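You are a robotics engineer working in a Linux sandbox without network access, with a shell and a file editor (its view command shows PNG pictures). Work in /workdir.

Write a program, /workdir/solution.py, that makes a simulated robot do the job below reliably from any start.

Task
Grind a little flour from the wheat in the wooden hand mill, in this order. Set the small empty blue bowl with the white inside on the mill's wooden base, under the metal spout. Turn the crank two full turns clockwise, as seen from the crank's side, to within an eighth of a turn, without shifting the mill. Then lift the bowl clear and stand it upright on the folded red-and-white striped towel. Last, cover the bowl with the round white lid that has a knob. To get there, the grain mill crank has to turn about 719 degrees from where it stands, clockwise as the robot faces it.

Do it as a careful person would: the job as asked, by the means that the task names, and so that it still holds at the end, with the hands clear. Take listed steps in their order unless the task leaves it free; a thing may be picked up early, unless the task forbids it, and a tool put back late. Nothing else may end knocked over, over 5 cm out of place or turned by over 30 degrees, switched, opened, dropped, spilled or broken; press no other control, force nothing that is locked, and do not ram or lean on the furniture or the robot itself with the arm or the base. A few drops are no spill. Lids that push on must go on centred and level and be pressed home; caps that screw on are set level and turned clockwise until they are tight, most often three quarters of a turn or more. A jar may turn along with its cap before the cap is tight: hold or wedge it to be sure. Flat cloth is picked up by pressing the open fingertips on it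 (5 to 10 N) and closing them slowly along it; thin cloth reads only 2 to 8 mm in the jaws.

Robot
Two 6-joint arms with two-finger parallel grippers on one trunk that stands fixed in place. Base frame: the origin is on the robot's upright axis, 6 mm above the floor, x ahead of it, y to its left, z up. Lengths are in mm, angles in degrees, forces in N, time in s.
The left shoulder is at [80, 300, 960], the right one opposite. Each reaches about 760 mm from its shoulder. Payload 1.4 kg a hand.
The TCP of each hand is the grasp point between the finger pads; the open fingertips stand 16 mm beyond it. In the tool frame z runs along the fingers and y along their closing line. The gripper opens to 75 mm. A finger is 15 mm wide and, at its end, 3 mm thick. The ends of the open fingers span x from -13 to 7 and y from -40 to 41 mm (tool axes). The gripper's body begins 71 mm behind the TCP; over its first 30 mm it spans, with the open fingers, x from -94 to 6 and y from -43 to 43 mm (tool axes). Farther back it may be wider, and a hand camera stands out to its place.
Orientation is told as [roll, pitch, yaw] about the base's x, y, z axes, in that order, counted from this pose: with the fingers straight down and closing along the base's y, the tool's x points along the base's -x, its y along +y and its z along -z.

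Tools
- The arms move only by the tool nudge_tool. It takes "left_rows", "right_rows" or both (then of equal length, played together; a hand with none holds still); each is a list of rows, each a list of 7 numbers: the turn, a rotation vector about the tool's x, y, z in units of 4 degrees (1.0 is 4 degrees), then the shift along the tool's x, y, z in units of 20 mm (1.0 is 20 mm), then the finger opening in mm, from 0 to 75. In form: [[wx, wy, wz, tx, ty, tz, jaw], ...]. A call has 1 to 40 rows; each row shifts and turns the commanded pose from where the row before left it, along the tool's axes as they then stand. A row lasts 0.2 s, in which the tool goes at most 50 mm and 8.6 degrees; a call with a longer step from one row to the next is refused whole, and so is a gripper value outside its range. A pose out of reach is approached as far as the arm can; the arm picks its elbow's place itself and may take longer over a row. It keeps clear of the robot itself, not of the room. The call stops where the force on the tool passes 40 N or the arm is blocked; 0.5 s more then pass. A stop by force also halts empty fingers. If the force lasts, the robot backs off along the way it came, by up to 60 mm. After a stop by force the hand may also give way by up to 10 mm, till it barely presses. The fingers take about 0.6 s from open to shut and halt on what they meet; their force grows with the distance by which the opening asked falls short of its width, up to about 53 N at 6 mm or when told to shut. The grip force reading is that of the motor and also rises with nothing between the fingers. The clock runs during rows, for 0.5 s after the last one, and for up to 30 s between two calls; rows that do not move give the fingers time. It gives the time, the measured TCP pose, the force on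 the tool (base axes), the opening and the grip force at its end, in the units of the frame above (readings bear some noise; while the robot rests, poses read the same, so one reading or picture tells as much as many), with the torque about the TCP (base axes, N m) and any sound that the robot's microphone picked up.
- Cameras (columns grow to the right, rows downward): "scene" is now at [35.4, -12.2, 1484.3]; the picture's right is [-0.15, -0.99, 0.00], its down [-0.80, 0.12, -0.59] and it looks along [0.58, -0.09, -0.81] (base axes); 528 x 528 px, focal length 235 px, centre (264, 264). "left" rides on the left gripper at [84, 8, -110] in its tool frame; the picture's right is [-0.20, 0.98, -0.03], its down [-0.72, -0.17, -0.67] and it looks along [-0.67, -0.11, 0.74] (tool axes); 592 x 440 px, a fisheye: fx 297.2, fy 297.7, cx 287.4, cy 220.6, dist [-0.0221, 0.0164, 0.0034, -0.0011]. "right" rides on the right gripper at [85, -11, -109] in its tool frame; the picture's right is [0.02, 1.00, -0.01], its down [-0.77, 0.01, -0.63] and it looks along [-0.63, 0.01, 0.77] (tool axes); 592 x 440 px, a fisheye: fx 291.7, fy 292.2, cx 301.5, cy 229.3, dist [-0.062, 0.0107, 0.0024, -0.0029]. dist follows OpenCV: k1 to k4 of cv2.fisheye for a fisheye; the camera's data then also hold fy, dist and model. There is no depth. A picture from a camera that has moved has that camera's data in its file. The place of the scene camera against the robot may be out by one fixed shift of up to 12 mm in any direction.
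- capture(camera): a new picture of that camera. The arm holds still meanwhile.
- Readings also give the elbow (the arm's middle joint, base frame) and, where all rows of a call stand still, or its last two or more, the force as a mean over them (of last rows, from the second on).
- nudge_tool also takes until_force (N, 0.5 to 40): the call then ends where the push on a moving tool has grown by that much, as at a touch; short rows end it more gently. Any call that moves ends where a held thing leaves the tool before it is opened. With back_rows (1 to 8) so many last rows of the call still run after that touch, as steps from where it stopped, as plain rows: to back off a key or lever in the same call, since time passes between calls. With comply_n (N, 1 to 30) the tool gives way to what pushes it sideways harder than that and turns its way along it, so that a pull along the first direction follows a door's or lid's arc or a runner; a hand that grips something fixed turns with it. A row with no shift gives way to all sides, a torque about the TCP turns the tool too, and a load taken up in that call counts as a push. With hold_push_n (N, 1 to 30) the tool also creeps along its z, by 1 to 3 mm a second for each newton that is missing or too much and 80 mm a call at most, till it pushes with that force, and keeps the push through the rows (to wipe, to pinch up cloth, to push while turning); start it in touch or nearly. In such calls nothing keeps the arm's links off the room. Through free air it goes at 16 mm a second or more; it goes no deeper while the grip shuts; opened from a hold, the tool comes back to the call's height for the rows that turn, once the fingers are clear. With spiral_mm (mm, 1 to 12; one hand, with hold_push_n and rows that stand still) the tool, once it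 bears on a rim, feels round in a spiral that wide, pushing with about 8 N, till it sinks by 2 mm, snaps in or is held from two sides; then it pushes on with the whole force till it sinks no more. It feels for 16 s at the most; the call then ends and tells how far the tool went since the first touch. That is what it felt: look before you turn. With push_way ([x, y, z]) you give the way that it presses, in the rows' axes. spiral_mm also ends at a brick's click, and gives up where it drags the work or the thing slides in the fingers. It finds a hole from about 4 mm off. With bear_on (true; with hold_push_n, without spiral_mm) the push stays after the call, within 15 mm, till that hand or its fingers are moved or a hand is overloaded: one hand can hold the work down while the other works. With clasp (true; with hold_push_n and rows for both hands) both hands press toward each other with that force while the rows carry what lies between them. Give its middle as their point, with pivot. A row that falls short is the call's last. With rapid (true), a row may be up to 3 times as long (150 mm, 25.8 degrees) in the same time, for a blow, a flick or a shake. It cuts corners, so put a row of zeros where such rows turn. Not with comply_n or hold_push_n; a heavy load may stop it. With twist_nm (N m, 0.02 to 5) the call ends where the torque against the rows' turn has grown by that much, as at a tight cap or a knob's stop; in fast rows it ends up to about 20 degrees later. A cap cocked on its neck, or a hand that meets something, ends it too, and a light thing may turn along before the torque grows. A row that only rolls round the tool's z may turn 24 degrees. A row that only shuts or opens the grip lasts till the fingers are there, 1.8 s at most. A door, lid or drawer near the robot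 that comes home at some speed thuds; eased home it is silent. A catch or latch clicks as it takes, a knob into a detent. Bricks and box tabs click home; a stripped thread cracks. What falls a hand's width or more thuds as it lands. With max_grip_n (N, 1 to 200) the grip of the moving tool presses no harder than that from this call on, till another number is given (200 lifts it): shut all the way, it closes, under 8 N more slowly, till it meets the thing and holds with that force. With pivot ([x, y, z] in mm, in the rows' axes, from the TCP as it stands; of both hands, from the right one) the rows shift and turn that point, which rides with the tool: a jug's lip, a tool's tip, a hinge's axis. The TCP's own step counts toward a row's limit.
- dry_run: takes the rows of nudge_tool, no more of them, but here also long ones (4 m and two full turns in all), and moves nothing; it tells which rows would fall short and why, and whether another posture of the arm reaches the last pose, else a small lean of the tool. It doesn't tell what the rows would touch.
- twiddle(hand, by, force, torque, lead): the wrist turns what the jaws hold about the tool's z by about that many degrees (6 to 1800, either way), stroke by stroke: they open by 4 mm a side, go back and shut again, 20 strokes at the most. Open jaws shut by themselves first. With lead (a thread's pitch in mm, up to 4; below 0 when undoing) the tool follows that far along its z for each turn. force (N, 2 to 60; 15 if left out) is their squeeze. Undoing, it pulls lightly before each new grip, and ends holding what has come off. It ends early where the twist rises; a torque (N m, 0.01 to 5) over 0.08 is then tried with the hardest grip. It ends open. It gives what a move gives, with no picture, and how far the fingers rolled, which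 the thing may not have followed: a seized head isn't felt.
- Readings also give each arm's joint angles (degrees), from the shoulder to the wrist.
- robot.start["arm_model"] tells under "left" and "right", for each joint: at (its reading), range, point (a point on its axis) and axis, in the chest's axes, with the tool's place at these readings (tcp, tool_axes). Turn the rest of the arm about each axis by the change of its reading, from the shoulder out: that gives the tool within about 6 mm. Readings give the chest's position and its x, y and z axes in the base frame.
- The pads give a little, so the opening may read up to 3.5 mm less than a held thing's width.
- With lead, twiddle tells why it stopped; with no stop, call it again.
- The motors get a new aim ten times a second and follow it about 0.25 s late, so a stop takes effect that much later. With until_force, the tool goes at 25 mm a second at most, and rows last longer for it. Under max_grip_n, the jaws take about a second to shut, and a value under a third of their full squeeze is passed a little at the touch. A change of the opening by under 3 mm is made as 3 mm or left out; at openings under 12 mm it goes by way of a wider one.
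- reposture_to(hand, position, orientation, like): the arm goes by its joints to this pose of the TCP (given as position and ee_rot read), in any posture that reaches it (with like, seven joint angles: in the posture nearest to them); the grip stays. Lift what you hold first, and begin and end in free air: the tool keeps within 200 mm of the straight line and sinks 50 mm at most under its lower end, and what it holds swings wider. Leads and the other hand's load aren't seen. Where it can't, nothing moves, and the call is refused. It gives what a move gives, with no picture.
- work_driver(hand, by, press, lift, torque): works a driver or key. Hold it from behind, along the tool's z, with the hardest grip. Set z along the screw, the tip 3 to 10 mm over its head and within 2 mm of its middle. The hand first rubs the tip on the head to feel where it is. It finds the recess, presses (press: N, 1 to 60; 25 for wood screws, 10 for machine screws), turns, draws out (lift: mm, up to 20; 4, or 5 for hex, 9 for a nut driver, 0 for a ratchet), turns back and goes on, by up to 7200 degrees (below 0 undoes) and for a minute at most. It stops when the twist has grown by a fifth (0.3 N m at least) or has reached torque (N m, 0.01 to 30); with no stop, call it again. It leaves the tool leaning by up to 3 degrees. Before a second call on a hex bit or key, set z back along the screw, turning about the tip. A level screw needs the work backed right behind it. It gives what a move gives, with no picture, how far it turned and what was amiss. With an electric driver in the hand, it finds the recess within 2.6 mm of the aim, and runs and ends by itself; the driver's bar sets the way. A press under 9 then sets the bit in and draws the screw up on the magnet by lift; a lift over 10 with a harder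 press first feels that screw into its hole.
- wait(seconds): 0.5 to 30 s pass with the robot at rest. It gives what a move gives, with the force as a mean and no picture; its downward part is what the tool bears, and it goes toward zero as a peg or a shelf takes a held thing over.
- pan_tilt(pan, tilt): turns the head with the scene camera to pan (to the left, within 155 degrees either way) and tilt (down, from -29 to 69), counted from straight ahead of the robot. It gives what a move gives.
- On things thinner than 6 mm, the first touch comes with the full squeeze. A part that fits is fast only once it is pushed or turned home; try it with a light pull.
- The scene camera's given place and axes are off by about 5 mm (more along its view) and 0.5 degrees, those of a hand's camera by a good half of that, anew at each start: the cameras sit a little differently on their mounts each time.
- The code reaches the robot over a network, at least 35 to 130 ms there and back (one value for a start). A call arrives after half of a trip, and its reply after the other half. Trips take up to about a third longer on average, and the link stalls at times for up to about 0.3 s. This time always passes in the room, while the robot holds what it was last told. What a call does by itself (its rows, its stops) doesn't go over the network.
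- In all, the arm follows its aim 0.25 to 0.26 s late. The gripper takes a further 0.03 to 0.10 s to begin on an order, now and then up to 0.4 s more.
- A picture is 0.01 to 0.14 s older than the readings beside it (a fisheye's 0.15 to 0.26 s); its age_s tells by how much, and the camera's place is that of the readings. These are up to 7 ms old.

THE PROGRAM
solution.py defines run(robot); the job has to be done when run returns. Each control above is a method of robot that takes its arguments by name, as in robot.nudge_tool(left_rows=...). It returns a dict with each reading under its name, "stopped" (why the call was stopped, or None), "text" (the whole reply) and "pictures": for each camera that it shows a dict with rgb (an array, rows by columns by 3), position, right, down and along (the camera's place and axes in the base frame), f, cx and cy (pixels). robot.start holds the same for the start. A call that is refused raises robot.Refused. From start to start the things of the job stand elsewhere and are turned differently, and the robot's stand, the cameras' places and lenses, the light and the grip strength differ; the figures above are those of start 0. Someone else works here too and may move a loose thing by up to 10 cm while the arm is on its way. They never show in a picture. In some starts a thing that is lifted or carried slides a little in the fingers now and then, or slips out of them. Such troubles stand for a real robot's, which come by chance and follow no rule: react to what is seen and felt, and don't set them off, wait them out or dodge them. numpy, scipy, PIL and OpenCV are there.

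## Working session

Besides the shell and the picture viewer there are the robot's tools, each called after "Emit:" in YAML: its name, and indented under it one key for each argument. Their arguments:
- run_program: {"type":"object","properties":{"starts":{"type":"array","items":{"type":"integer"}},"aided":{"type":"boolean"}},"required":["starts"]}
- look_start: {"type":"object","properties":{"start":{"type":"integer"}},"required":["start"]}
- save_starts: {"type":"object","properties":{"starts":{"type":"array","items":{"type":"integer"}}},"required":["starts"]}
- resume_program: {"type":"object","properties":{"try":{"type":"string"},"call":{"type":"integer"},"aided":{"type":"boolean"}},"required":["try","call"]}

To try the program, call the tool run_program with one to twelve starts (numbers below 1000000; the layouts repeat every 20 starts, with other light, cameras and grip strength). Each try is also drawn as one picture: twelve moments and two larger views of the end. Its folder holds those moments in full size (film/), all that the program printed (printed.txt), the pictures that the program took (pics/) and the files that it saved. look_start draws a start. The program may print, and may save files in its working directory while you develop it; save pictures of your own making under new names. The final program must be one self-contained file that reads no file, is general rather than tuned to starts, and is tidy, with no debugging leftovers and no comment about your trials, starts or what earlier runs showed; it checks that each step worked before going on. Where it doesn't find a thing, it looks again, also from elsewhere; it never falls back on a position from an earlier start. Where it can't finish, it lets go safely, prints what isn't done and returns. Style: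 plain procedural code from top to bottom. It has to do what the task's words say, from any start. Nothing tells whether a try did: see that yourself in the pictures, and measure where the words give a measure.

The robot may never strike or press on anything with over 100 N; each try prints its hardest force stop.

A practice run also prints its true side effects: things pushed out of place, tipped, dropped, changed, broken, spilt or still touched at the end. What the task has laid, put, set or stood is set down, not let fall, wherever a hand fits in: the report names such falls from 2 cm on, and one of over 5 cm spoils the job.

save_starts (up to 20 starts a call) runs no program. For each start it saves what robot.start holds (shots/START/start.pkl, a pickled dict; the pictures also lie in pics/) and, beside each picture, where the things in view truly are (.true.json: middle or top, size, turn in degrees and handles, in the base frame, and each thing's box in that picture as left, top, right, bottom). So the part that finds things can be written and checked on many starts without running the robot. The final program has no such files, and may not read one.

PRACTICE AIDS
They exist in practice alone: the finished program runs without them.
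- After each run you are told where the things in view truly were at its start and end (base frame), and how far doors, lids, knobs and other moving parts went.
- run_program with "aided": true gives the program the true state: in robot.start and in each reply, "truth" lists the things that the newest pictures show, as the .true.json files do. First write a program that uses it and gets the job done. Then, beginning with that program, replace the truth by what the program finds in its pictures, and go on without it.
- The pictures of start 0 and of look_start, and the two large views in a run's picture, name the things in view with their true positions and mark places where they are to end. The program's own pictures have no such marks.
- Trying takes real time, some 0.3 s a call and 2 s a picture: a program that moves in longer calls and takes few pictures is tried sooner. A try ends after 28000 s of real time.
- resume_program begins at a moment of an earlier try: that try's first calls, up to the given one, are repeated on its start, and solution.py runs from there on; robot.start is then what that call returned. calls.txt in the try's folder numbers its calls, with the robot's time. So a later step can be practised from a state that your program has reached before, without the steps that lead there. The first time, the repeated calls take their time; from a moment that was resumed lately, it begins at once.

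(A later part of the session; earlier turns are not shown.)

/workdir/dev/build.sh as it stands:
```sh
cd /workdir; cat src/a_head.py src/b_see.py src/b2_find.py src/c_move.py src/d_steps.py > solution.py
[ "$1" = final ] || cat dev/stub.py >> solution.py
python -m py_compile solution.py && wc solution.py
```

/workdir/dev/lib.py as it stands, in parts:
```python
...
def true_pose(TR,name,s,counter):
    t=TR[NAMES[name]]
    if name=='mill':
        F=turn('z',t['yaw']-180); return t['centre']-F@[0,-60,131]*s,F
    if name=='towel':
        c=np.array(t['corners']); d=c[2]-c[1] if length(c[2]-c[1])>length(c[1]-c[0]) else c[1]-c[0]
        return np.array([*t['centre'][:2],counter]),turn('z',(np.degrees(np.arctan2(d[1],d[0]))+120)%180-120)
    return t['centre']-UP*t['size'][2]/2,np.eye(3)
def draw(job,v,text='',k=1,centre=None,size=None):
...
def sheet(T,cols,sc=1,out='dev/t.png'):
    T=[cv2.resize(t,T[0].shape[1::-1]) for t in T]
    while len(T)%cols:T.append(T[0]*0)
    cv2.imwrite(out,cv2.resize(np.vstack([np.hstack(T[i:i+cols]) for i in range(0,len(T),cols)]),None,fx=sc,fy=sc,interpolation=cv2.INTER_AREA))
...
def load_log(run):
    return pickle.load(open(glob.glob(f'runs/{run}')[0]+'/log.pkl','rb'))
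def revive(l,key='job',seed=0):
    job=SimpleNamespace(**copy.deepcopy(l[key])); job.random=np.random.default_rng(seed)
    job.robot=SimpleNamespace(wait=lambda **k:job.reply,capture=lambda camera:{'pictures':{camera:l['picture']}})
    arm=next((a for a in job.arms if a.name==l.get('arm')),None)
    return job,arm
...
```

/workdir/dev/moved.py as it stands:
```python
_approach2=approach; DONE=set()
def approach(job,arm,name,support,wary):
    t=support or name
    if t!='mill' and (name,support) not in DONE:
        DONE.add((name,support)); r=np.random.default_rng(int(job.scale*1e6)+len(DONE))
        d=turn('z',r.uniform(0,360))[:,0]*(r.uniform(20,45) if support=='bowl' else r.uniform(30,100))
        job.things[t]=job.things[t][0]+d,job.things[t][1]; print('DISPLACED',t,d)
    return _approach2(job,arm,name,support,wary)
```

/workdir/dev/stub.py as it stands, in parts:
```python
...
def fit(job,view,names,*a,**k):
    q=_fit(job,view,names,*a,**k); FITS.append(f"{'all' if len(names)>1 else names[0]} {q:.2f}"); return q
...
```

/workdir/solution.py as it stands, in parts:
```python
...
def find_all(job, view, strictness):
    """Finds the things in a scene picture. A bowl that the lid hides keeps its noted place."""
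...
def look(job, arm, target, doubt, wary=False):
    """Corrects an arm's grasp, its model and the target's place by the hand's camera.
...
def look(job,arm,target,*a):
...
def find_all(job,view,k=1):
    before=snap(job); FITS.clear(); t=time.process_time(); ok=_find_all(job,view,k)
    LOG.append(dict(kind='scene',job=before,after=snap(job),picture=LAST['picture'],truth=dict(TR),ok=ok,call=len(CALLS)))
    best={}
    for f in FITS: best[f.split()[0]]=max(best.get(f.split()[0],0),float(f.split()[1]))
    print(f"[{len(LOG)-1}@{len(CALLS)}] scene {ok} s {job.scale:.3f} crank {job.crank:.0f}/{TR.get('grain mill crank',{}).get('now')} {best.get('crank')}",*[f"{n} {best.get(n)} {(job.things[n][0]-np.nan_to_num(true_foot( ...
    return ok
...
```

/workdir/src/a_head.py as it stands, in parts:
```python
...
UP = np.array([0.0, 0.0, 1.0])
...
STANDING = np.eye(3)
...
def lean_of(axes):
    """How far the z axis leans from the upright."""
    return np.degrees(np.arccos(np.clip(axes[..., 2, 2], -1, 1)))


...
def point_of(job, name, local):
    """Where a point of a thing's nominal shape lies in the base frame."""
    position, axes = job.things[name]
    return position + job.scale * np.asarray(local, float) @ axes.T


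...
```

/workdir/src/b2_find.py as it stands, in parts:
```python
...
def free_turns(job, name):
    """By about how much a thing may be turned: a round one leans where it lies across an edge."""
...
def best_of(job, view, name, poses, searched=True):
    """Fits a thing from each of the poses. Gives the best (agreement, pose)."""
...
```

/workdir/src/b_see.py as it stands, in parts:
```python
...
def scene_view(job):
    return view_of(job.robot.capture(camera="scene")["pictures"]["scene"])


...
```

```bash
cd /workdir && export OMP_NUM_THREADS=1 && cat > dev/lost2.py <<'EOF'
exec(open('dev/lib.py').read())
T=[]
for a in sys.argv[1:]:
    r,i=a.split(':'); L,C=load_log(r); l=L[int(i)]
    job,_=revive(l,'after'); v=scene_view(job); TR=l['truth']
    off=job.things['lid'][0]-true_pose(TR,'lid',job.scale,job.counter)[0]
    p=true_pose(TR,'bowl',job.scale,job.counter)[0]+off
    job.things['towel']=revive(L[0],'after')[0].things['towel']
    job.things['bowl']=(p,STANDING); print(a,TR['prep bowl'].get('tilt'),free_turns(job,'bowl'),p[2]-job.counter)
    for s in range(3):
        q,pose=best_of(job,v,'bowl',[(p,STANDING)],False); job.things['bowl']=pose
        txt=f'  q {q:.2f} lean {lean_of(pose[1]):.0f} err {pose[0]-p} free {free_turns(job,"bowl")}'
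        q=fit(job,v,['bowl'],(4,4,6),(8,8,0),(point_of(job,'bowl',35*UP),STANDING)); pose=job.things['bowl']
        print(txt,f'| again {q:.2f} lean {lean_of(pose[1]):.0f} err {pose[0]-p}')
    T.append(draw(job,v,a,4,p,(400,300)))
sheet(T,3,1,'dev/t.jpg')
EOF
python dev/lost2.py 025_start32314:24 025_start32314:25 024_start32108:21
```

```text
025_start32314:24 8 (7, 7, 0) 10.5
  q 0.87 lean 9 err [ 2.1 -4.1 -0. ] free (7, 7, 0) | again 0.88 lean 9 err [-0.3 -4.   2.6]
  q 0.87 lean 9 err [ 1.7 -4.2 -0. ] free (7, 7, 0) | again 0.88 lean 10 err [ 0.7 -4.2  1.8]
  q 0.87 lean 9 err [ 1.3 -3.8 -0. ] free (7, 7, 0) | again 0.88 lean 9 err [ 1.1 -4.5  1.5]
025_start32314:25 8 (7, 7, 0) 10.5
  q 0.87 lean 10 err [ 3.  -4.2 -0. ] free (7, 7, 0) | again 0.88 lean 10 err [ 1.5 -5.2  2. ]
  q 0.87 lean 10 err [ 3.2 -4.9 -0. ] free (7, 7, 0) | again 0.88 lean 10 err [ 2.  -5.3  2. ]
  q 0.87 lean 10 err [ 3.3 -5.4 -0. ] free (7, 7, 0) | again 0.88 lean 10 err [ 2.8 -4.7  0.9]
024_start32108:21 16 (7, 7, 0) 6.5
  q 1.36 lean 15 err [ 1.3 -9.9  3.3] free (7, 7, 0) | again 1.36 lean 16 err [  0.  -11.1   5.2]
  q 1.36 lean 16 err [  2.  -10.1   3.3] free (7, 7, 0) | again 1.36 lean 16 err [ -0.4 -11.3   5.2]
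  q 1.36 lean 16 err [ 1.8 -9.9  3.3] free (7, 7, 0) | again 1.37 lean 16 err [  0.9 -11.1   4.4]
```

View /workdir/dev/t.jpg

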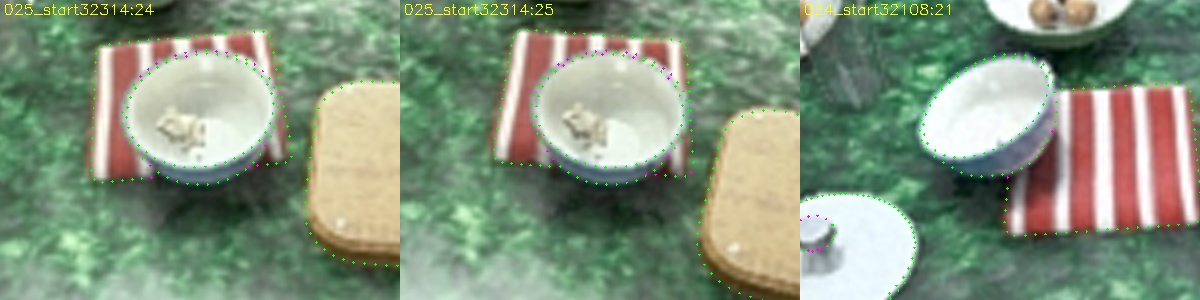

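```bash
cd /workdir && export OMP_NUM_THREADS=1 && grep scene runs/010_start24/trace.txt | cut -c1-170; python - <<'EOF'
exec(open('dev/lib.py').read())
_fit=fit
def fit(job,view,names,*a,**k):
    q=_fit(job,view,names,*a,**k); F.append(f"{'all' if len(names)>1 else names[0]} {q:.2f}"); return q
F=[]
L,C=load_log('025_start32314')
for i,k in ((24,1),(25,.9),(26,.8)):
    job,_=revive(L[i]); print(i,find_all(job,scene_view(job),k),job.things['bowl'][0],lean_of(job.things['bowl'][1]))
L,C=load_log('024_start32108')
W,_=revive(L[21]); W.things['towel']=revive(L[0],'after')[0].things['towel']; print(find_all(W,scene_view(W),1),lean_of(W.things['bowl'][1]))
for i in (22,24):
    job,arm=revive(L[i]); job.things=dict(W.things); F.clear(); print(look(job,arm,'bowl',15,1),F,lean_of(job.things['bowl'][1]))
L,C=load_log('010_start24')
for i in (5,16,17):
    job,_=revive(L[i]); F.clear(); print(i,find_all(job,scene_view(job),1),F)
EOF
sh dev/build.sh final && cp solution.py solution_026.py && awk 'length>100' solution.py; sh dev/build.sh && cat dev/moved.py >> solution.py && python -m py_compile solution.py && echo ok
```

```text
[0@5] scene True s 0.937 crank -1/0.7 0.83 bowl 0.99 [-5. -8.  2.] lid 1.47 [-4. -7.  2.] towel 1.16 [ -3. -13.   2.] mill 0.96 [-4. -5.  2.] 36 25.8s
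[5@39] scene True s 0.937 crank -1/0.8 0.83 bowl 0.83 [-4. -6.  1.] lid 1.47 [-4. -7.  2.] towel 1.22 [-5. -9.  2.] mill 0.94 [-3. -5.  2.] 9 2.9s
[16@109] scene False s 0.937 crank 713/715.2 0.8 bowl 0.77 [-4. -6.  1.] lid 1.47 [-4. -7.  2.] towel 1.24 [-5. -8.  2.] mill 0.93 [-3. -5.  2.] 19 5.3s
[17@113] scene True s 0.937 crank 714/715.2 0.78 bowl 0.82 [-3. -7.  1.] lid 1.46 [-3. -8.  2.] towel 1.29 [-3. -9.  2.] mill 0.93 [-1. -6.  2.] 9 2.9s
[23@154] scene True s 0.937 crank 714/715.3 0.8 bowl 0.97 [-3. -7.  3.] lid 1.45 [-3. -8.  2.] towel 1.17 [ -5. -11.   2.] mill 0.97 [-2. -6.  2.] 9 2.9s
[28@185] scene True s 0.937 crank 714/715.3 0.81 bowl None [-4. -7.  2.] lid 1.34 [-2. -6.  2.] towel None [ -5. -11.   2.] mill 0.98 [-2. -6.  2.] 5 2.0s
24 False [ 605.2  109.6 1005.6] 0.0
25 True [612.5  88.5 965.2] 10.385752040013779
26 True [612.1  89.4 965.2] 9.258379398854174
True 15.33234451854215
True ['all 1.04', 'bowl 0.94'] 15.760943595277343
True ['all 1.07', 'bowl 0.98'] 15.875569346206673
5 True ['mill 0.95', 'mill 0.94', 'crank 0.83', 'lid 1.47', 'lid 1.47', 'bowl 0.83', 'bowl 0.82', 'bowl 0.79', 'bowl 0.82', 'towel 1.29', 'towel 1.29']
16 False ['mill 0.94', 'mill 0.93', 'crank 0.80', 'lid 1.47', 'lid 1.47', 'bowl 0.77', 'bowl 0.77', 'bowl 0.75', 'bowl 0.77']
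17 True ['mill 0.93', 'mill 0.93', 'crank 0.79', 'lid 1.46', 'lid 1.46', 'bowl 0.82', 'bowl 0.82', 'bowl 0.77', 'bowl 0.82', 'bowl 0.50', 'bowl 0.50', 'towel 1.33', 'towel 1.33']
 1079  6629 50858 solution.py
 1160  6943 56165 solution.py
ok
```

Emit:
run_program:
  starts: [32314,33003,33106]
  aided: true

```text
start 32314: the program ran to its end; ended at 606 s after 278 calls; force stops 0; side effects: none; picture: runs/026_start32314/film.png
truly, at the start (base frame, mm): prep bowl middle [485.0, 60.0, 972.0], turned 77.0 degrees; grain mill's tray top [582.0, -71.0, 972.0], turned 177.0 degrees; grain mill crank middle [467.0, -242.0, 1101.0], turned to 0.6 degrees (shut 0.0, open 360.0); folded tea towel middle [667.0, 108.0, 954.0]; cereal dispenser lid middle [545.0, 345.0, 969.0], turned 17.0 degrees; whisk middle [571.0, 363.0, 772.0], turned -4.0 degrees; wooden spoon middle [570.0, 299.0, 752.0], turned -4.0 degrees; baking tool drawer middle [578.0, 364.0, 768.0], slid to 57.8 (shut 0.0, open 420.0); rolling pin drawer middle [515.0, -360.0, 767.0], slid to 66.3 (shut 0.0, open 420.0); pastry brush middle [545.0, 429.0, 754.0], turned -5.0 degrees; rolling pin middle [396.0, -193.0, 772.0], turned -94.0 degrees; grain mill middle [579.0, -134.0, 1082.0], turned 177.0 degrees; juice glass middle [734.0, 283.0, 992.0], turned 118.0 degrees; spatula middle [562.0, 490.0, 753.0], turned -4.0 degrees
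truly, at the end (base frame, mm): prep bowl middle [661.0, 111.0, 983.0], turned 69.0 degrees; grain mill's tray top [582.0, -71.0, 972.0], turned 177.0 degrees; grain mill crank middle [467.0, -242.0, 1106.0], turned to 714.5 degrees (shut 0.0, open 360.0); folded tea towel middle [667.0, 107.0, 954.0]; cereal dispenser lid middle [656.0, 112.0, 1033.0], turned -7.0 degrees; rolling pin middle [396.0, -193.0, 772.0], turned -94.0 degrees; grain mill middle [579.0, -134.0, 1082.0], turned 177.0 degrees; rolling pin drawer middle [515.0, -360.0, 767.0], slid to 66.3 (shut 0.0, open 420.0); whisk middle [571.0, 363.0, 772.0], turned -4.0 degrees
truly, parts that move: grain mill crank turns from 0 (shut) to 360 (open) degrees: 0.6 at the start, 0.6 to 714.5 on the way, 714.5 at the end; baking tool drawer slides from 0 (shut) to 420 (open) mm: 57.8 at the start, 57.8 to 57.8 on the way, 57.8 at the end; rolling pin drawer slides from 0 (shut) to 420 (open) mm: 66.3 at the start, 66.3 to 66.3 on the way, 66.3 at the end
The flour is ground, and the bowl stands covered on the towel. 278 calls 165 s cpu

start 33003: the program ran to its end; ended at 599 s after 267 calls; force stops 0; side effects: none; picture: runs/026_start33003/film.png
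truly, at the start (base frame, mm): prep bowl middle [587.0, -130.0, 881.0], turned 104.0 degrees; grain mill's tray top [692.0, -227.0, 880.0], turned -165.0 degrees; grain mill crank middle [643.0, -406.0, 997.0], turned to 0.6 degrees (shut 0.0, open 360.0); folded tea towel middle [735.0, -56.0, 864.0]; cereal dispenser lid middle [581.0, 1.0, 878.0], turned 93.0 degrees; spatula middle [599.0, 348.0, 683.0], turned 6.0 degrees; pastry brush middle [599.0, 230.0, 684.0], turned 5.0 degrees; spatula middle [605.0, 287.0, 683.0], turned 6.0 degrees; whisk middle [633.0, 176.0, 703.0], turned 5.0 degrees; grain mill middle [707.0, -281.0, 980.0], turned -165.0 degrees; baking tool drawer middle [639.0, 178.0, 697.0], slid to 35.4 (shut 0.0, open 379.0); orange half middle [756.0, 330.0, 881.0], turned 148.0 degrees; wooden spoon middle [642.0, 118.0, 683.0], turned 6.0 degrees; side plate middle [786.0, 310.0, 866.0], turned 147.0 degrees; juice glass middle [770.0, 155.0, 903.0], turned 122.0 degrees; orange half middle [814.0, 292.0, 880.0], turned 147.0 degrees
truly, at the end (base frame, mm): prep bowl middle [728.0, -74.0, 890.0], turned 93.0 degrees; grain mill's tray top [692.0, -227.0, 880.0], turned -165.0 degrees; grain mill crank middle [643.0, -405.0, 1007.0], turned to 708.0 degrees (shut 0.0, open 360.0); folded tea towel middle [736.0, -56.0, 864.0]; cereal dispenser lid middle [728.0, -76.0, 935.0], turned 83.0 degrees
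truly, parts that move: grain mill crank turns from 0 (shut) to 360 (open) degrees: 0.6 at the start, 0.6 to 708 on the way, 708 at the end; baking tool drawer slides from 0 (shut) to 379 (open) mm: 35.4 at the start, 35.4 to 35.4 on the way, 35.4 at the end; rolling pin drawer slides from 0 (shut) to 379 (open) mm: 0 at the start, 0 to 0 on the way, 0 at the end; thermometer button slides from 0 (shut) to 3 (open) mm: -0 at the start, -0 to -0 on the way, -0 at the end
The flour is ground, and the bowl stands covered on the towel. 267 calls 152 s cpu

start 33106: the program ran to its end; ended at 560 s after 251 calls; force stops 0; side effects: none; picture: runs/026_start33106/film.png
truly, at the start (base frame, mm): prep bowl middle [553.0, 207.0, 897.0], turned 82.0 degrees; grain mill's tray top [672.0, 95.0, 896.0], turned 171.0 degrees; grain mill crank middle [548.0, -51.0, 1016.0], turned to 0.6 degrees (shut 0.0, open 360.0); folded tea towel middle [721.0, 250.0, 880.0]; cereal dispenser lid middle [554.0, 368.0, 893.0], turned 71.0 degrees; rolling pin drawer middle [638.0, -299.0, 706.0], slid to 0.0 (shut 0.0, open 390.0); whisk middle [648.0, 375.0, 713.0], turned -5.0 degrees; wooden spoon middle [646.0, 315.0, 693.0], turned -4.0 degrees; baking tool drawer middle [654.0, 375.0, 707.0], slid to 42.1 (shut 0.0, open 390.0); pastry brush middle [625.0, 436.0, 695.0], turned -6.0 degrees; probe thermometer middle [740.0, -433.0, 881.0], turned 68.0 degrees; thermometer button middle [709.0, -509.0, 890.0], slid to -0.0 (shut 0.0, open 3.0); spatula middle [641.0, 492.0, 694.0], turned -4.0 degrees; grain mill middle [662.0, 38.0, 999.0], turned 171.0 degrees; juice glass middle [775.0, 450.0, 917.0], turned 58.0 degrees; spatula middle [647.0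, 555.0, 694.0], turned -5.0 degrees
truly, at the end (base frame, mm): prep bowl middle [727.0, 256.0, 907.0], turned 79.0 degrees; grain mill's tray top [672.0, 95.0, 896.0], turned 171.0 degrees; grain mill crank middle [548.0, -50.0, 1022.0], turned to 712.8 degrees (shut 0.0, open 360.0); folded tea towel middle [722.0, 250.0, 879.0]; cereal dispenser lid middle [723.0, 255.0, 952.0], turned 60.0 degrees
truly, parts that move: grain mill crank turns from 0 (shut) to 360 (open) degrees: 0.6 at the start, 0.5 to 712.8 on the way, 712.8 at the end; rolling pin drawer slides from 0 (shut) to 390 (open) mm: 0 at the start, 0 to 0 on the way, 0 at the end; baking tool drawer slides from 0 (shut) to 390 (open) mm: 42.1 at the start, 42.1 to 42.1 on the way, 42.1 at the end; thermometer button slides from 0 (shut) to 3 (open) mm: -0 at the start, -0 to -0 on the way, -0 at the end
The flour is ground, and the bowl stands covered on the towel. 251 calls 142 s cpu
```

```bash
cd /workdir && grep -h "stopped\|SOUND" runs/026_*/trace.txt | cut -c1-140; sh dev/build.sh final && diff solution_024.py solution.py | grep '^>' | cut -c3-; cmp solution.py solution_026.py; grep -n -i "truth\|open(\|pickle\|start [0-9]" solution.py
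```

```text
The left arm stopped: stopped in row 6 (left hand): the held thing left the tool; the commanded pose is now the measured one
The left arm stopped: stopped in row 5 (left hand): the held thing left the tool; the commanded pose is now the measured one
 1079  6629 50858 solution.py
# and the agreement of its outline when the scene camera, or a hand's camera, plainly sees it.
PLAINLY_NEAR = {"mill": 0.4, "towel": 0.68, "bowl": 0.57, "lid": 0.65}
def circle(count):
    """Level unit vectors, evenly spread."""
    return turn("z", (np.arange(count) + 0.5) * 360 / count)[:, :, 0]


    around = circle(36)
        if quality > max(least, 0.6):
def free_turns(job, name):
    """By about how much a thing may be turned: a round one leans where it lies across an edge."""
    if name in ("mill", "towel"):
        return 0, 0, 6
    ring = point_of(job, name, (PARTS[name][0][-1][0][1] + 4) * circle(12))
    low = ring[0, 2] < job.counter + 45
    ring[:, 2] = job.counter + 6
    borne = distance_to(job, job.things.keys() & {"mill", "towel"}, ring) < 0
    return (7, 7, 0) if low and borne.any() and not borne.all() else (0, 0, 0)


        quality = fit(job, view, [name], (10, 10, 4 if measured else 12), free_turns(job, name))
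            quality = fit(job, view, [name], (3, 3, 0), free_turns(job, name))
    if quality < 1.3 * enough:
        poses = [(position, axes) for position, axes in search(job, view, name, heights)
                 if name not in known or length(position - known[name][0]) < 250]
        elsewhere = best_of(job, view, name, poses)
        quality, pose = max((1.15 * quality, pose), elsewhere, key=itemgetter(0))
def lid_hides_bowl(job):
    above = job.things["lid"][0] - job.things["bowl"][0]
    return length(above * FLAT) < 45 and above[2] > 30


    if "bowl" in job.things and lid_hides_bowl(job):
        return True
def look(job, arm, target, doubt, strictness=0.5):
    A leap in the hand's seeming place also tells that the target has been moved.
    skew, leap = (1.2, 20) if arm.bias.any() else (3, 38)
    if length(seen_tool[0] - tool[0]) > leap / strictness ** 2:
        return False
    elif not recognise(job, view, [target], strictness * PLAINLY_NEAR[target], (4, 4, 2),
                       FLAT * free_turns(job, target)):
        for (height, radius), way in product(PARTS[arm.load][0][-1], circle(12)):
def approach(job, arm, name, support, strictness):
        doubt = 6 if stage or support else 15
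        half_hidden = stage > 0 and arm.load == "lid"
        if not look(job, arm, support or name, doubt, 0.5 if half_hidden else strictness):
def transfer(job, name, support, strictness):
    origin = approach(job, arm, name, None, strictness)
                and approach(job, arm, name, support, strictness))
    for attempt, extra in enumerate((4, 0, 2, 4, 4, 4)):
        if support == "bowl" and not (lid_hides_bowl(job) or put(job, "bowl", "towel")):
        transfer(job, name, support, 1 - 0.11 * attempt)
```

Emit:
run_program:
  starts: [34000,34101,34202,34304,34405,34507,34619]

```text
start 34000: the program ran to its end; ended at 407 s after 187 calls; force stops 0; side effects: none; picture: runs/027_start34000/film.png
truly, at the start (base frame, mm): prep bowl middle [455.0, -54.0, 859.0], turned 75.0 degrees; grain mill's tray top [567.0, -159.0, 858.0], turned 177.0 degrees; grain mill crank middle [464.0, -310.0, 972.0], turned to 0.7 degrees (shut 0.0, open 360.0); folded tea towel middle [604.0, 2.0, 842.0]; cereal dispenser lid middle [484.0, 170.0, 855.0], turned 4.0 degrees; rolling pin middle [420.0, -289.0, 682.0], turned -92.0 degrees; grain mill middle [564.0, -214.0, 956.0], turned 177.0 degrees; baking tool drawer middle [587.0, 210.0, 677.0], slid to 0.0 (shut 0.0, open 373.0); orange half middle [703.0, 382.0, 857.0], turned 108.0 degrees; side plate middle [715.0, 347.0, 845.0], turned 108.0 degrees; rolling pin drawer middle [524.0, -433.0, 676.0], slid to 39.4 (shut 0.0, open 373.0); orange half middle [726.0, 313.0, 857.0], turned 108.0 degrees; juice glass middle [700.0, 166.0, 874.0], turned 136.0 degrees; cutting board middle [557.0, -240.0, 665.0], turned -93.0 degrees; walnut middle [769.0, 70.0, 853.0], turned -133.0 degrees
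truly, at the end (base frame, mm): prep bowl middle [610.0, 8.0, 868.0], turned 65.0 degrees; grain mill's tray top [567.0, -159.0, 858.0], turned 177.0 degrees; grain mill crank middle [464.0, -310.0, 976.0], turned to 716.5 degrees (shut 0.0, open 360.0); folded tea towel middle [604.0, 2.0, 842.0]; cereal dispenser lid middle [611.0, 8.0, 911.0], turned -16.0 degrees; grain mill middle [564.0, -214.0, 956.0], turned 177.0 degrees; rolling pin middle [420.0, -289.0, 682.0], turned -92.0 degrees
truly, parts that move: grain mill crank turns from 0 (shut) to 360 (open) degrees: 0.7 at the start, 0.2 to 716.5 on the way, 716.5 at the end; baking tool drawer slides from 0 (shut) to 373 (open) mm: 0 at the start, 0 to 0 on the way, 0 at the end; rolling pin drawer slides from 0 (shut) to 373 (open) mm: 39.4 at the start, 39.4 to 39.4 on the way, 39.4 at the end; cookie cutter drawer slides from 0 (shut) to 373 (open) mm: 55.5 at the start, 55.5 to 55.5 on the way, 55.5 at the end
The flour is ground, and the bowl stands covered on the towel.

start 34101: the program ran to its end; ended at 374 s after 165 calls; force stops 0; side effects: none; picture: runs/027_start34101/film.png
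truly, at the start (base frame, mm): prep bowl middle [434.0, -500.0, 983.0], turned 32.0 degrees; grain mill crank middle [240.0, -675.0, 1111.0], turned to 0.6 degrees (shut 0.0, open 360.0); folded tea towel middle [610.0, -564.0, 965.0]; cereal dispenser lid middle [520.0, -384.0, 980.0], turned 44.0 degrees; baking tool drawer middle [666.0, -351.0, 779.0], slid to 0.0 (shut 0.0, open 420.0)
truly, at the end (base frame, mm): prep bowl middle [616.0, -564.0, 994.0], turned 48.0 degrees; grain mill's tray top [446.0, -664.0, 982.0], turned 124.0 degrees; grain mill crank middle [240.0, -675.0, 1117.0], turned to 714.3 degrees (shut 0.0, open 360.0); folded tea towel middle [610.0, -564.0, 964.0]; cereal dispenser lid middle [615.0, -564.0, 1043.0], turned 33.0 degrees
truly, parts that move: grain mill crank turns from 0 (shut) to 360 (open) degrees: 0.6 at the start, 0.6 to 714.3 on the way, 714.3 at the end; baking tool drawer slides from 0 (shut) to 420 (open) mm: 0 at the start, 0 to 0 on the way, 0 at the end; rolling pin drawer slides from 0 (shut) to 420 (open) mm: 0 at the start, 0 to 0 on the way, 0 at the end
The flour is ground, and the bowl stands covered on the towel.

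start 34202: the program ran to its end; ended at 380 s after 175 calls; force stops 0; side effects: none; picture: runs/027_start34202/film.png
truly, at the start (base frame, mm): prep bowl middle [510.0, 27.0, 872.0], turned 106.0 degrees; grain mill's tray top [646.0, -53.0, 871.0], turned 176.0 degrees; grain mill crank middle [541.0, -204.0, 986.0], turned to 0.7 degrees (shut 0.0, open 360.0); folded tea towel middle [660.0, 119.0, 856.0]; cereal dispenser lid middle [585.0, 257.0, 869.0], turned 97.0 degrees; rolling pin middle [510.0, -312.0, 695.0], turned -84.0 degrees; grain mill middle [642.0, -109.0, 970.0], turned 176.0 degrees; juice glass middle [704.0, 297.0, 893.0], turned 119.0 degrees; baking tool drawer middle [611.0, 210.0, 690.0], slid to 0.0 (shut 0.0, open 374.0); cutting board middle [638.0, -243.0, 678.0], turned -85.0 degrees; rolling pin drawer middle [634.0, -439.0, 689.0], slid to 48.7 (shut 0.0, open 374.0); orange half middle [762.0, 420.0, 871.0], turned 110.0 degrees; side plate middle [750.0, 452.0, 858.0], turned 110.0 degrees; orange half middle [738.0, 484.0, 871.0], turned 110.0 degrees; walnut middle [804.0, 183.0, 867.0], turned -66.0 degrees; walnut middle [823.0, 209.0, 867.0], turned 174.0 degrees
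truly, at the end (base frame, mm): prep bowl middle [667.0, 119.0, 882.0], turned 112.0 degrees; grain mill's tray top [646.0, -53.0, 871.0], turned 176.0 degrees; grain mill crank middle [541.0, -204.0, 989.0], turned to 717.1 degrees (shut 0.0, open 360.0); folded tea towel middle [661.0, 119.0, 855.0]; cereal dispenser lid middle [669.0, 117.0, 926.0], turned 84.0 degrees; rolling pin middle [510.0, -312.0, 695.0], turned -84.0 degrees
truly, parts that move: grain mill crank turns from 0 (shut) to 360 (open) degrees: 0.7 at the start, 0.7 to 717.1 on the way, 717.1 at the end; baking tool drawer slides from 0 (shut) to 374 (open) mm: 0 at the start, 0 to 0 on the way, 0 at the end; rolling pin drawer slides from 0 (shut) to 374 (open) mm: 48.7 at the start, 48.7 to 48.7 on the way, 48.7 at the end; cookie cutter drawer slides from 0 (shut) to 374 (open) mm: 71.4 at the start, 71.4 to 71.4 on the way, 71.4 at the end
The flour is ground, and the bowl stands covered on the towel.

start 34304: the program ran to its end; ended at 374 s after 179 calls; force stops 0; side effects: none; picture: runs/027_start34304/film.png
truly, at the start (base frame, mm): prep bowl middle [533.0, 205.0, 874.0], turned 93.0 degrees; grain mill's tray top [631.0, 97.0, 873.0], turned -167.0 degrees; grain mill crank middle [576.0, -80.0, 990.0], turned to 0.7 degrees (shut 0.0, open 360.0); folded tea towel middle [685.0, 268.0, 858.0]; cereal dispenser lid middle [526.0, 431.0, 871.0], turned 66.0 degrees; juice glass middle [699.0, 442.0, 893.0], turned 128.0 degrees; rolling pin drawer middle [662.0, -167.0, 689.0], slid to 0.0 (shut 0.0, open 378.0); baking tool drawer middle [635.0, 486.0, 690.0], slid to 0.0 (shut 0.0, open 378.0); grain mill middle [644.0, 43.0, 973.0], turned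 -167.0 degrees; walnut middle [824.0, 358.0, 869.0], turned -118.0 degrees; walnut middle [842.0, 331.0, 869.0], turned 2.0 degrees; nut bowl middle [841.0, 349.0, 870.0], turned 152.0 degrees
truly, at the end (base frame, mm): prep bowl middle [693.0, 273.0, 884.0], turned 107.0 degrees; grain mill's tray top [631.0, 97.0, 873.0], turned -167.0 degrees; grain mill crank middle [576.0, -79.0, 998.0], turned to 711.0 degrees (shut 0.0, open 360.0); folded tea towel middle [686.0, 268.0, 857.0]; cereal dispenser lid middle [691.0, 273.0, 928.0], turned 44.0 degrees
truly, parts that move: grain mill crank turns from 0 (shut) to 360 (open) degrees: 0.7 at the start, 0.5 to 711 on the way, 711 at the end; rolling pin drawer slides from 0 (shut) to 378 (open) mm: 0 at the start, 0 to 0 on the way, 0 at the end; baking tool drawer slides from 0 (shut) to 378 (open) mm: 0 at the start, 0 to 0 on the way, 0 at the end; cookie cutter drawer slides from 0 (shut) to 378 (open) mm: 0 at the start, 0 to 0 on the way, 0 at the end
The flour is ground, and the bowl stands covered on the towel.

start 34405: the program ran to its end; ended at 349 s after 166 calls; force stops 0; side effects: none; picture: runs/027_start34405/film.png
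truly, at the start (base frame, mm): prep bowl middle [431.0, 240.0, 984.0], turned -1.0 degrees; grain mill's tray top [559.0, 66.0, 983.0], turned -164.0 degrees; grain mill crank middle [504.0, -137.0, 1114.0], turned to 0.6 degrees (shut 0.0, open 360.0); folded tea towel middle [615.0, 251.0, 965.0]; cereal dispenser lid middle [513.0, 453.0, 980.0], turned 47.0 degrees; rolling pin drawer middle [626.0, -229.0, 774.0], slid to 0.0 (shut 0.0, open 428.0); whisk middle [503.0, 501.0, 782.0], turned 5.0 degrees; baking tool drawer middle [510.0, 503.0, 776.0], slid to 45.6 (shut 0.0, open 428.0); pastry brush middle [466.0, 562.0, 761.0], turned 5.0 degrees; wooden spoon middle [513.0, 436.0, 760.0], turned 6.0 degrees; spatula middle [473.0, 626.0, 761.0], turned 6.0 degrees; grain mill middle [577.0, 5.0, 1095.0], turned -164.0 degrees; spatula middle [466.0, 696.0, 761.0], turned 6.0 degrees
truly, at the end (base frame, mm): prep bowl middle [623.0, 251.0, 994.0], turned -1.0 degrees; grain mill's tray top [559.0, 66.0, 983.0], turned -164.0 degrees; grain mill crank middle [504.0, -137.0, 1117.0], turned to 718.2 degrees (shut 0.0, open 360.0); folded tea towel middle [615.0, 251.0, 964.0]; cereal dispenser lid middle [622.0, 249.0, 1045.0], turned 23.0 degrees; whisk middle [503.0, 501.0, 782.0], turned 5.0 degrees; wooden spoon middle [513.0, 436.0, 760.0], turned 6.0 degrees; baking tool drawer middle [510.0, 503.0, 776.0], slid to 45.6 (shut 0.0, open 428.0)
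truly, parts that move: grain mill crank turns from 0 (shut) to 360 (open) degrees: 0.6 at the start, 0.3 to 718.2 on the way, 718.2 at the end; rolling pin drawer slides from 0 (shut) to 428 (open) mm: 0 at the start, 0 to 0 on the way, 0 at the end; baking tool drawer slides from 0 (shut) to 428 (open) mm: 45.6 at the start, 45.6 to 45.6 on the way, 45.6 at the end
The flour is ground, and the bowl stands covered on the towel.

start 34507: the program ran to its end; ended at 488 s after 221 calls; force stops 0; side effects: none; picture: runs/027_start34507/film.png
truly, at the start (base frame, mm): prep bowl middle [564.0, -61.0, 875.0], turned 78.0 degrees; grain mill's tray top [664.0, -181.0, 874.0], turned 160.0 degrees; grain mill crank middle [519.0, -297.0, 990.0], turned to 0.7 degrees (shut 0.0, open 360.0); folded tea towel middle [714.0, -10.0, 859.0]; cereal dispenser lid middle [586.0, 164.0, 872.0], turned -112.0 degrees; grain mill middle [644.0, -234.0, 974.0], turned 160.0 degrees; spatula middle [654.0, 298.0, 678.0], turned -4.0 degrees; spatula middle [650.0, 237.0, 678.0], turned -4.0 degrees; pastry brush middle [634.0, 183.0, 680.0], turned -5.0 degrees; whisk middle [657.0, 123.0, 698.0], turned -5.0 degrees; baking tool drawer middle [662.0, 124.0, 692.0], slid to 27.7 (shut 0.0, open 377.0); juice glass middle [770.0, 166.0, 892.0], turned 79.0 degrees; wooden spoon middle [655.0, 66.0, 678.0], turned -4.0 degrees; rolling pin drawer middle [636.0, -527.0, 690.0], slid to 0.0 (shut 0.0, open 377.0)
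truly, at the end (base frame, mm): prep bowl middle [709.0, 0.0, 885.0], turned 79.0 degrees; grain mill's tray top [664.0, -181.0, 874.0], turned 160.0 degrees; grain mill crank middle [519.0, -297.0, 988.0], turned to 723.7 degrees (shut 0.0, open 360.0); folded tea towel middle [714.0, -10.0, 858.0]; cereal dispenser lid middle [707.0, -1.0, 929.0], turned -125.0 degrees; grain mill middle [644.0, -234.0, 974.0], turned 160.0 degrees
truly, parts that move: grain mill crank turns from 0 (shut) to 360 (open) degrees: 0.7 at the start, 0.7 to 723.7 on the way, 723.7 at the end; baking tool drawer slides from 0 (shut) to 377 (open) mm: 27.7 at the start, 27.7 to 27.7 on the way, 27.7 at the end; rolling pin drawer slides from 0 (shut) to 377 (open) mm: 0 at the start, 0 to 0 on the way, 0 at the end; cookie cutter drawer slides from 0 (shut) to 377 (open) mm: 0 at the start, 0 to 0 on the way, 0 at the end
The flour is ground, and the bowl stands covered on the towel.

start 34619: the program ran to its end; ended at 446 s after 182 calls; force stops 0; side effects: none; picture: runs/027_start34619/film.png
truly, at the start (base frame, mm): prep bowl middle [509.0, 61.0, 1015.0], turned 79.0 degrees; grain mill's tray top [660.0, -106.0, 1014.0], turned -174.0 degrees; grain mill crank middle [572.0, -300.0, 1147.0], turned to 0.6 degrees (shut 0.0, open 360.0); folded tea towel middle [682.0, 82.0, 996.0]; cereal dispenser lid middle [523.0, 305.0, 1011.0], turned -9.0 degrees; rolling pin drawer middle [655.0, -466.0, 802.0], slid to 0.0 (shut 0.0, open 435.0); grain mill middle [667.0, -170.0, 1128.0], turned -174.0 degrees
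truly, at the end (base frame, mm): prep bowl middle [656.0, 79.0, 1026.0], turned 97.0 degrees; grain mill's tray top [660.0, -106.0, 1014.0], turned -174.0 degrees; grain mill crank middle [572.0, -300.0, 1147.0], turned to 721.2 degrees (shut 0.0, open 360.0); folded tea towel middle [682.0, 82.0, 995.0]; cereal dispenser lid middle [654.0, 76.0, 1077.0], turned -30.0 degrees; baking tool drawer middle [587.0, 283.0, 803.0], slid to 0.0 (shut 0.0, open 435.0); grain mill middle [667.0, -170.0, 1128.0], turned -174.0 degrees
truly, parts that move: grain mill crank turns from 0 (shut) to 360 (open) degrees: 0.6 at the start, 0.6 to 721.2 on the way, 721.2 at the end; rolling pin drawer slides from 0 (shut) to 435 (open) mm: 0 at the start, 0 to 0 on the way, 0 at the end; baking tool drawer slides from 0 (shut) to 435 (open) mm: 0 at the start, 0 to 0 on the way, 0 at the end
The flour is ground, and the bowl stands covered on the towel.
```

View /workdir/runs/027_start34507/film.png

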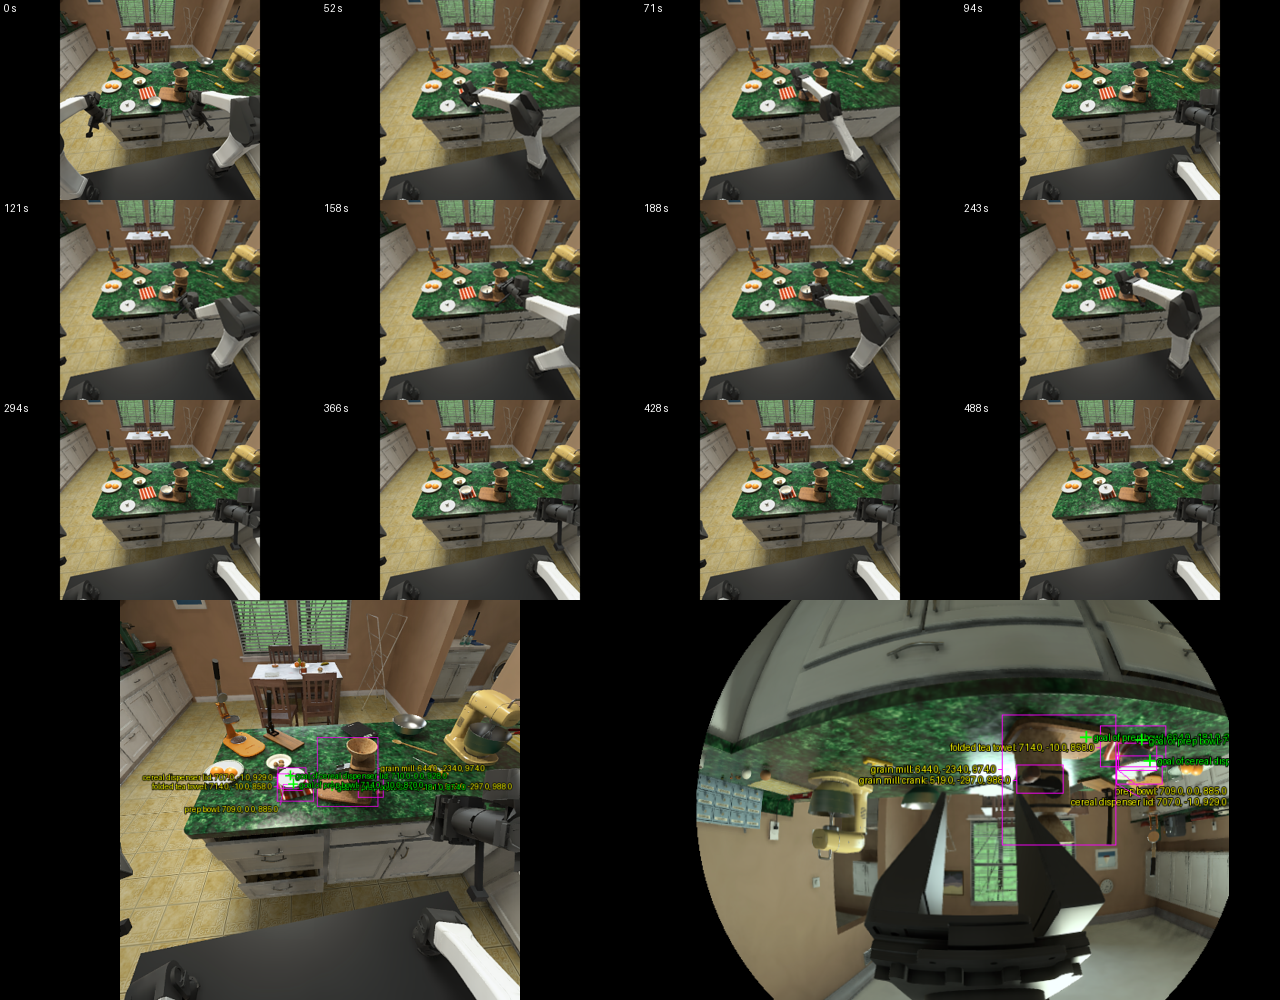

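```bash
cd /workdir && for r in runs/027_*; do echo -n "$r "; ls $r/pics/*.png | sed -E 's/.*_([slr])[a-z]*\.png/\1/' | tr -d '\n' | tr s S; echo; done
```

```text
runs/027_start34000 lrSSrrrrSrrSrrrrrrrrSrrrrSllSllllS
runs/027_start34101 lrSSrrrrSrrSrrrrrrrrSrrrrSrrrrS
runs/027_start34202 lrSSrrrrSrrSrrrrrrrrSllllSllllS
runs/027_start34304 lrSSllllSrrSrrrrrrrrSllllSllllS
runs/027_start34405 lrSSllllSrrSrrrrrrrrSllllSllllS
runs/027_start34507 lrSSrrrrSrrSrrrrrrrrSrrSrrrrSlllSllllS
runs/027_start34619 lrSSrrrrSrrSrrrrrrrrSrrSrrSrrrrSllllS
```

```bash
cd /workdir && sh dev/build.sh
```

```text
 1160  6943 56165 solution.py
```

Emit:
run_program:
  starts: [34000,34507,34619]
  aided: true

```text
start 34000: the program ran to its end; ended at 373 s after 182 calls; force stops 0; side effects: none; picture: runs/028_start34000/film.png
truly, at the start (base frame, mm): prep bowl middle [455.0, -54.0, 859.0], turned 75.0 degrees; grain mill's tray top [567.0, -159.0, 858.0], turned 177.0 degrees; grain mill crank middle [464.0, -310.0, 972.0], turned to 0.7 degrees (shut 0.0, open 360.0); folded tea towel middle [604.0, 2.0, 842.0]; cereal dispenser lid middle [484.0, 170.0, 855.0], turned 4.0 degrees; rolling pin middle [420.0, -289.0, 682.0], turned -92.0 degrees; grain mill middle [564.0, -214.0, 956.0], turned 177.0 degrees; baking tool drawer middle [587.0, 210.0, 677.0], slid to 0.0 (shut 0.0, open 373.0); orange half middle [703.0, 382.0, 857.0], turned 108.0 degrees; side plate middle [715.0, 347.0, 845.0], turned 108.0 degrees; rolling pin drawer middle [524.0, -433.0, 676.0], slid to 39.4 (shut 0.0, open 373.0); orange half middle [726.0, 313.0, 857.0], turned 108.0 degrees; juice glass middle [700.0, 166.0, 874.0], turned 136.0 degrees; cutting board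 middle [557.0, -240.0, 665.0], turned -93.0 degrees; walnut middle [769.0, 70.0, 853.0], turned -133.0 degrees
truly, at the end (base frame, mm): prep bowl middle [609.0, 8.0, 868.0], turned 64.0 degrees; grain mill's tray top [567.0, -159.0, 858.0], turned 177.0 degrees; grain mill crank middle [464.0, -310.0, 979.0], turned to 712.8 degrees (shut 0.0, open 360.0); folded tea towel middle [604.0, 2.0, 842.0]; cereal dispenser lid middle [607.0, 7.0, 912.0], turned -8.0 degrees; grain mill middle [564.0, -214.0, 956.0], turned 177.0 degrees; rolling pin middle [420.0, -289.0, 682.0], turned -92.0 degrees
truly, parts that move: grain mill crank turns from 0 (shut) to 360 (open) degrees: 0.7 at the start, 0.7 to 712.8 on the way, 712.8 at the end; baking tool drawer slides from 0 (shut) to 373 (open) mm: 0 at the start, 0 to 0 on the way, 0 at the end; rolling pin drawer slides from 0 (shut) to 373 (open) mm: 39.4 at the start, 39.4 to 39.4 on the way, 39.4 at the end; cookie cutter drawer slides from 0 (shut) to 373 (open) mm: 55.5 at the start, 55.5 to 55.5 on the way, 55.5 at the end
The flour is ground, and the bowl stands covered on the towel. 182 calls 83 s cpu

start 34507: the program ran to its end; ended at 628 s after 276 calls; force stops 0; side effects: none; picture: runs/028_start34507/film.png
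truly, at the start (base frame, mm): prep bowl middle [564.0, -61.0, 875.0], turned 78.0 degrees; grain mill's tray top [664.0, -181.0, 874.0], turned 160.0 degrees; grain mill crank middle [519.0, -297.0, 990.0], turned to 0.7 degrees (shut 0.0, open 360.0); folded tea towel middle [714.0, -10.0, 859.0]; cereal dispenser lid middle [586.0, 164.0, 872.0], turned -112.0 degrees; grain mill middle [644.0, -234.0, 974.0], turned 160.0 degrees; spatula middle [654.0, 298.0, 678.0], turned -4.0 degrees; spatula middle [650.0, 237.0, 678.0], turned -4.0 degrees; pastry brush middle [634.0, 183.0, 680.0], turned -5.0 degrees; whisk middle [657.0, 123.0, 698.0], turned -5.0 degrees; baking tool drawer middle [662.0, 124.0, 692.0], slid to 27.7 (shut 0.0, open 377.0); juice glass middle [770.0, 166.0, 892.0], turned 79.0 degrees; wooden spoon middle [655.0, 66.0, 678.0], turned -4.0 degrees; rolling pin drawer middle [636.0, -527.0, 690.0], slid to 0.0 (shut 0.0, open 377.0)
truly, at the end (base frame, mm): prep bowl middle [710.0, -1.0, 885.0], turned 79.0 degrees; grain mill's tray top [664.0, -181.0, 874.0], turned 160.0 degrees; grain mill crank middle [519.0, -297.0, 992.0], turned to 718.4 degrees (shut 0.0, open 360.0); folded tea towel middle [714.0, -10.0, 858.0]; cereal dispenser lid middle [706.0, 0.0, 929.0], turned -123.0 degrees; grain mill middle [644.0, -234.0, 974.0], turned 160.0 degrees
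truly, parts that move: grain mill crank turns from 0 (shut) to 360 (open) degrees: 0.7 at the start, 0.7 to 718.4 on the way, 718.4 at the end; baking tool drawer slides from 0 (shut) to 377 (open) mm: 27.7 at the start, 27.7 to 27.7 on the way, 27.7 at the end; rolling pin drawer slides from 0 (shut) to 377 (open) mm: 0 at the start, 0 to 0 on the way, 0 at the end; cookie cutter drawer slides from 0 (shut) to 377 (open) mm: 0 at the start, 0 to 0 on the way, 0 at the end
The flour is ground, and the bowl stands covered on the towel. 276 calls 199 s cpu

start 34619: the program ran to its end; ended at 399 s after 175 calls; force stops 0; side effects: none; picture: runs/028_start34619/film.png
truly, at the start (base frame, mm): prep bowl middle [509.0, 61.0, 1015.0], turned 79.0 degrees; grain mill's tray top [660.0, -106.0, 1014.0], turned -174.0 degrees; grain mill crank middle [572.0, -300.0, 1147.0], turned to 0.6 degrees (shut 0.0, open 360.0); folded tea towel middle [682.0, 82.0, 996.0]; cereal dispenser lid middle [523.0, 305.0, 1011.0], turned -9.0 degrees; rolling pin drawer middle [655.0, -466.0, 802.0], slid to 0.0 (shut 0.0, open 435.0); grain mill middle [667.0, -170.0, 1128.0], turned -174.0 degrees
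truly, at the end (base frame, mm): prep bowl middle [675.0, 79.0, 1025.0], turned 90.0 degrees; grain mill's tray top [660.0, -106.0, 1014.0], turned -174.0 degrees; grain mill crank middle [572.0, -300.0, 1148.0], turned to 720.1 degrees (shut 0.0, open 360.0); folded tea towel middle [683.0, 82.0, 995.0]; cereal dispenser lid middle [676.0, 76.0, 1077.0], turned -29.0 degrees; baking tool drawer middle [587.0, 283.0, 803.0], slid to 0.0 (shut 0.0, open 435.0); grain mill middle [667.0, -170.0, 1128.0], turned -174.0 degrees
truly, parts that move: grain mill crank turns from 0 (shut) to 360 (open) degrees: 0.6 at the start, 0.6 to 720.1 on the way, 720.1 at the end; rolling pin drawer slides from 0 (shut) to 435 (open) mm: 0 at the start, 0 to 0 on the way, 0 at the end; baking tool drawer slides from 0 (shut) to 435 (open) mm: 0 at the start, 0 to 0 on the way, 0 at the end
The flour is ground, and the bowl stands covered on the towel. 175 calls 109 s cpu
```

```bash
cd /workdir && sh dev/build.sh final; for r in runs/028_*; do echo == $r; grep -B2 -A0 "False\|stopped" $r/trace.txt | sed -E 's/  +/ /g' | cut -c1-200; done
```

```text
 1079  6629 50858 solution.py
== runs/028_start34000
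== runs/028_start34507
bowl>towel right cost 1.3 tilt 59 side 50 spot [-11.7 7.6]
 [17@116] look right bowl True all 0.77, bowl 0.58, bowl 0.58, bowl 0.58 d [-2. 1.8 -2.5] r [ 0. -0. 0.7] 2.2s
 [18@119] look right bowl False all 0.62, bowl 0.45, bowl 0.45, bowl 0.45 d [0. 0. 0.] r [0. 0. 0.] 2.2s
--
bowl>towel right cost 1.4 tilt 59 side 50 spot [-11.7 7.6]
 [20@125] look right bowl True all 0.80, bowl 0.59, bowl 0.59, bowl 0.59 d [ 0.9 -3.2 0.2] r [ 0.1 0. -0.1] 2.0s
 [21@129] look right bowl False all 0.58, all 0.58, all 0.58, bowl 0.41, bowl 0.41, bowl 0.41 d [0. 0. 0.] r [0. 0. 0.] 4.9s
--
bowl>towel right cost 1.4 tilt 59 side 50 spot [-11.8 7.6]
 [23@134] look right bowl True all 0.77, bowl 0.57, bowl 0.57, bowl 0.57 d [-0.5 2.2 0.1] r [-0. 0.1 0.2] 2.1s
 [24@138] look right bowl False all 0.60, bowl 0.41, bowl 0.41, bowl 0.41 d [0. 0. 0.] r [0. 0. 0.] 1.6s
--
 approach [-13. 35. 97. -1. 4. 3.] tip 0 gap 6 bias [-18.9 -2.4 -10.5] [-0.3 -1.2 -0.1 -4.7 -1.1 -1.2]
 @181 grip True 28.3 [ 1.2 0.3 -1.6] [-0.3 -1. -0.3]
 [33@189] look left bowl False lid 0.83, all 0.72, bowl 0.51, bowl 0.51, bowl 0.51 d [0. 0. 0.] r [0. 0. 0.] | rel err [-10.3 1.3 10.5] lean 22/21 2.1s
--
 approach [-14. 35. 97. -1. -0. 0.] tip 0 gap 7 bias [-19. -2. -10.2] [-0.2 -1.2 -0.1 -4.6 -1.2 -1.2]
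 @214 grip True 28.3 [ 0.6 0.9 -0.3] [-0.2 -1.4 0. ]
 [37@222] look left bowl False lid 0.85, all 0.72, bowl 0.47, bowl 0.47, bowl 0.47 d [0. 0. 0.] r [0. 0. 0.] | rel err [-10.3 2.9 10.3] lean 21/20 2.1s
== runs/028_start34619
[16@109] scene True s 1.085 crank 719/720.0 1.04 bowl 1.21 [ 2. 2. -0.] lid 1.49 [-1. 6. 0.] towel 1.43 [1. 4. 1.] mill 0.95 [1. 3. 1.] 9 3.0s
bowl>towel right cost 16.2 tilt 59 side 57 spot [-13.3 -4.5]
 [17@112] look right bowl False all 0.76, bowl 0.56, bowl 0.56, bowl 0.56 d [0. 0. 0.] r [0. 0. 0.] 2.1s
```

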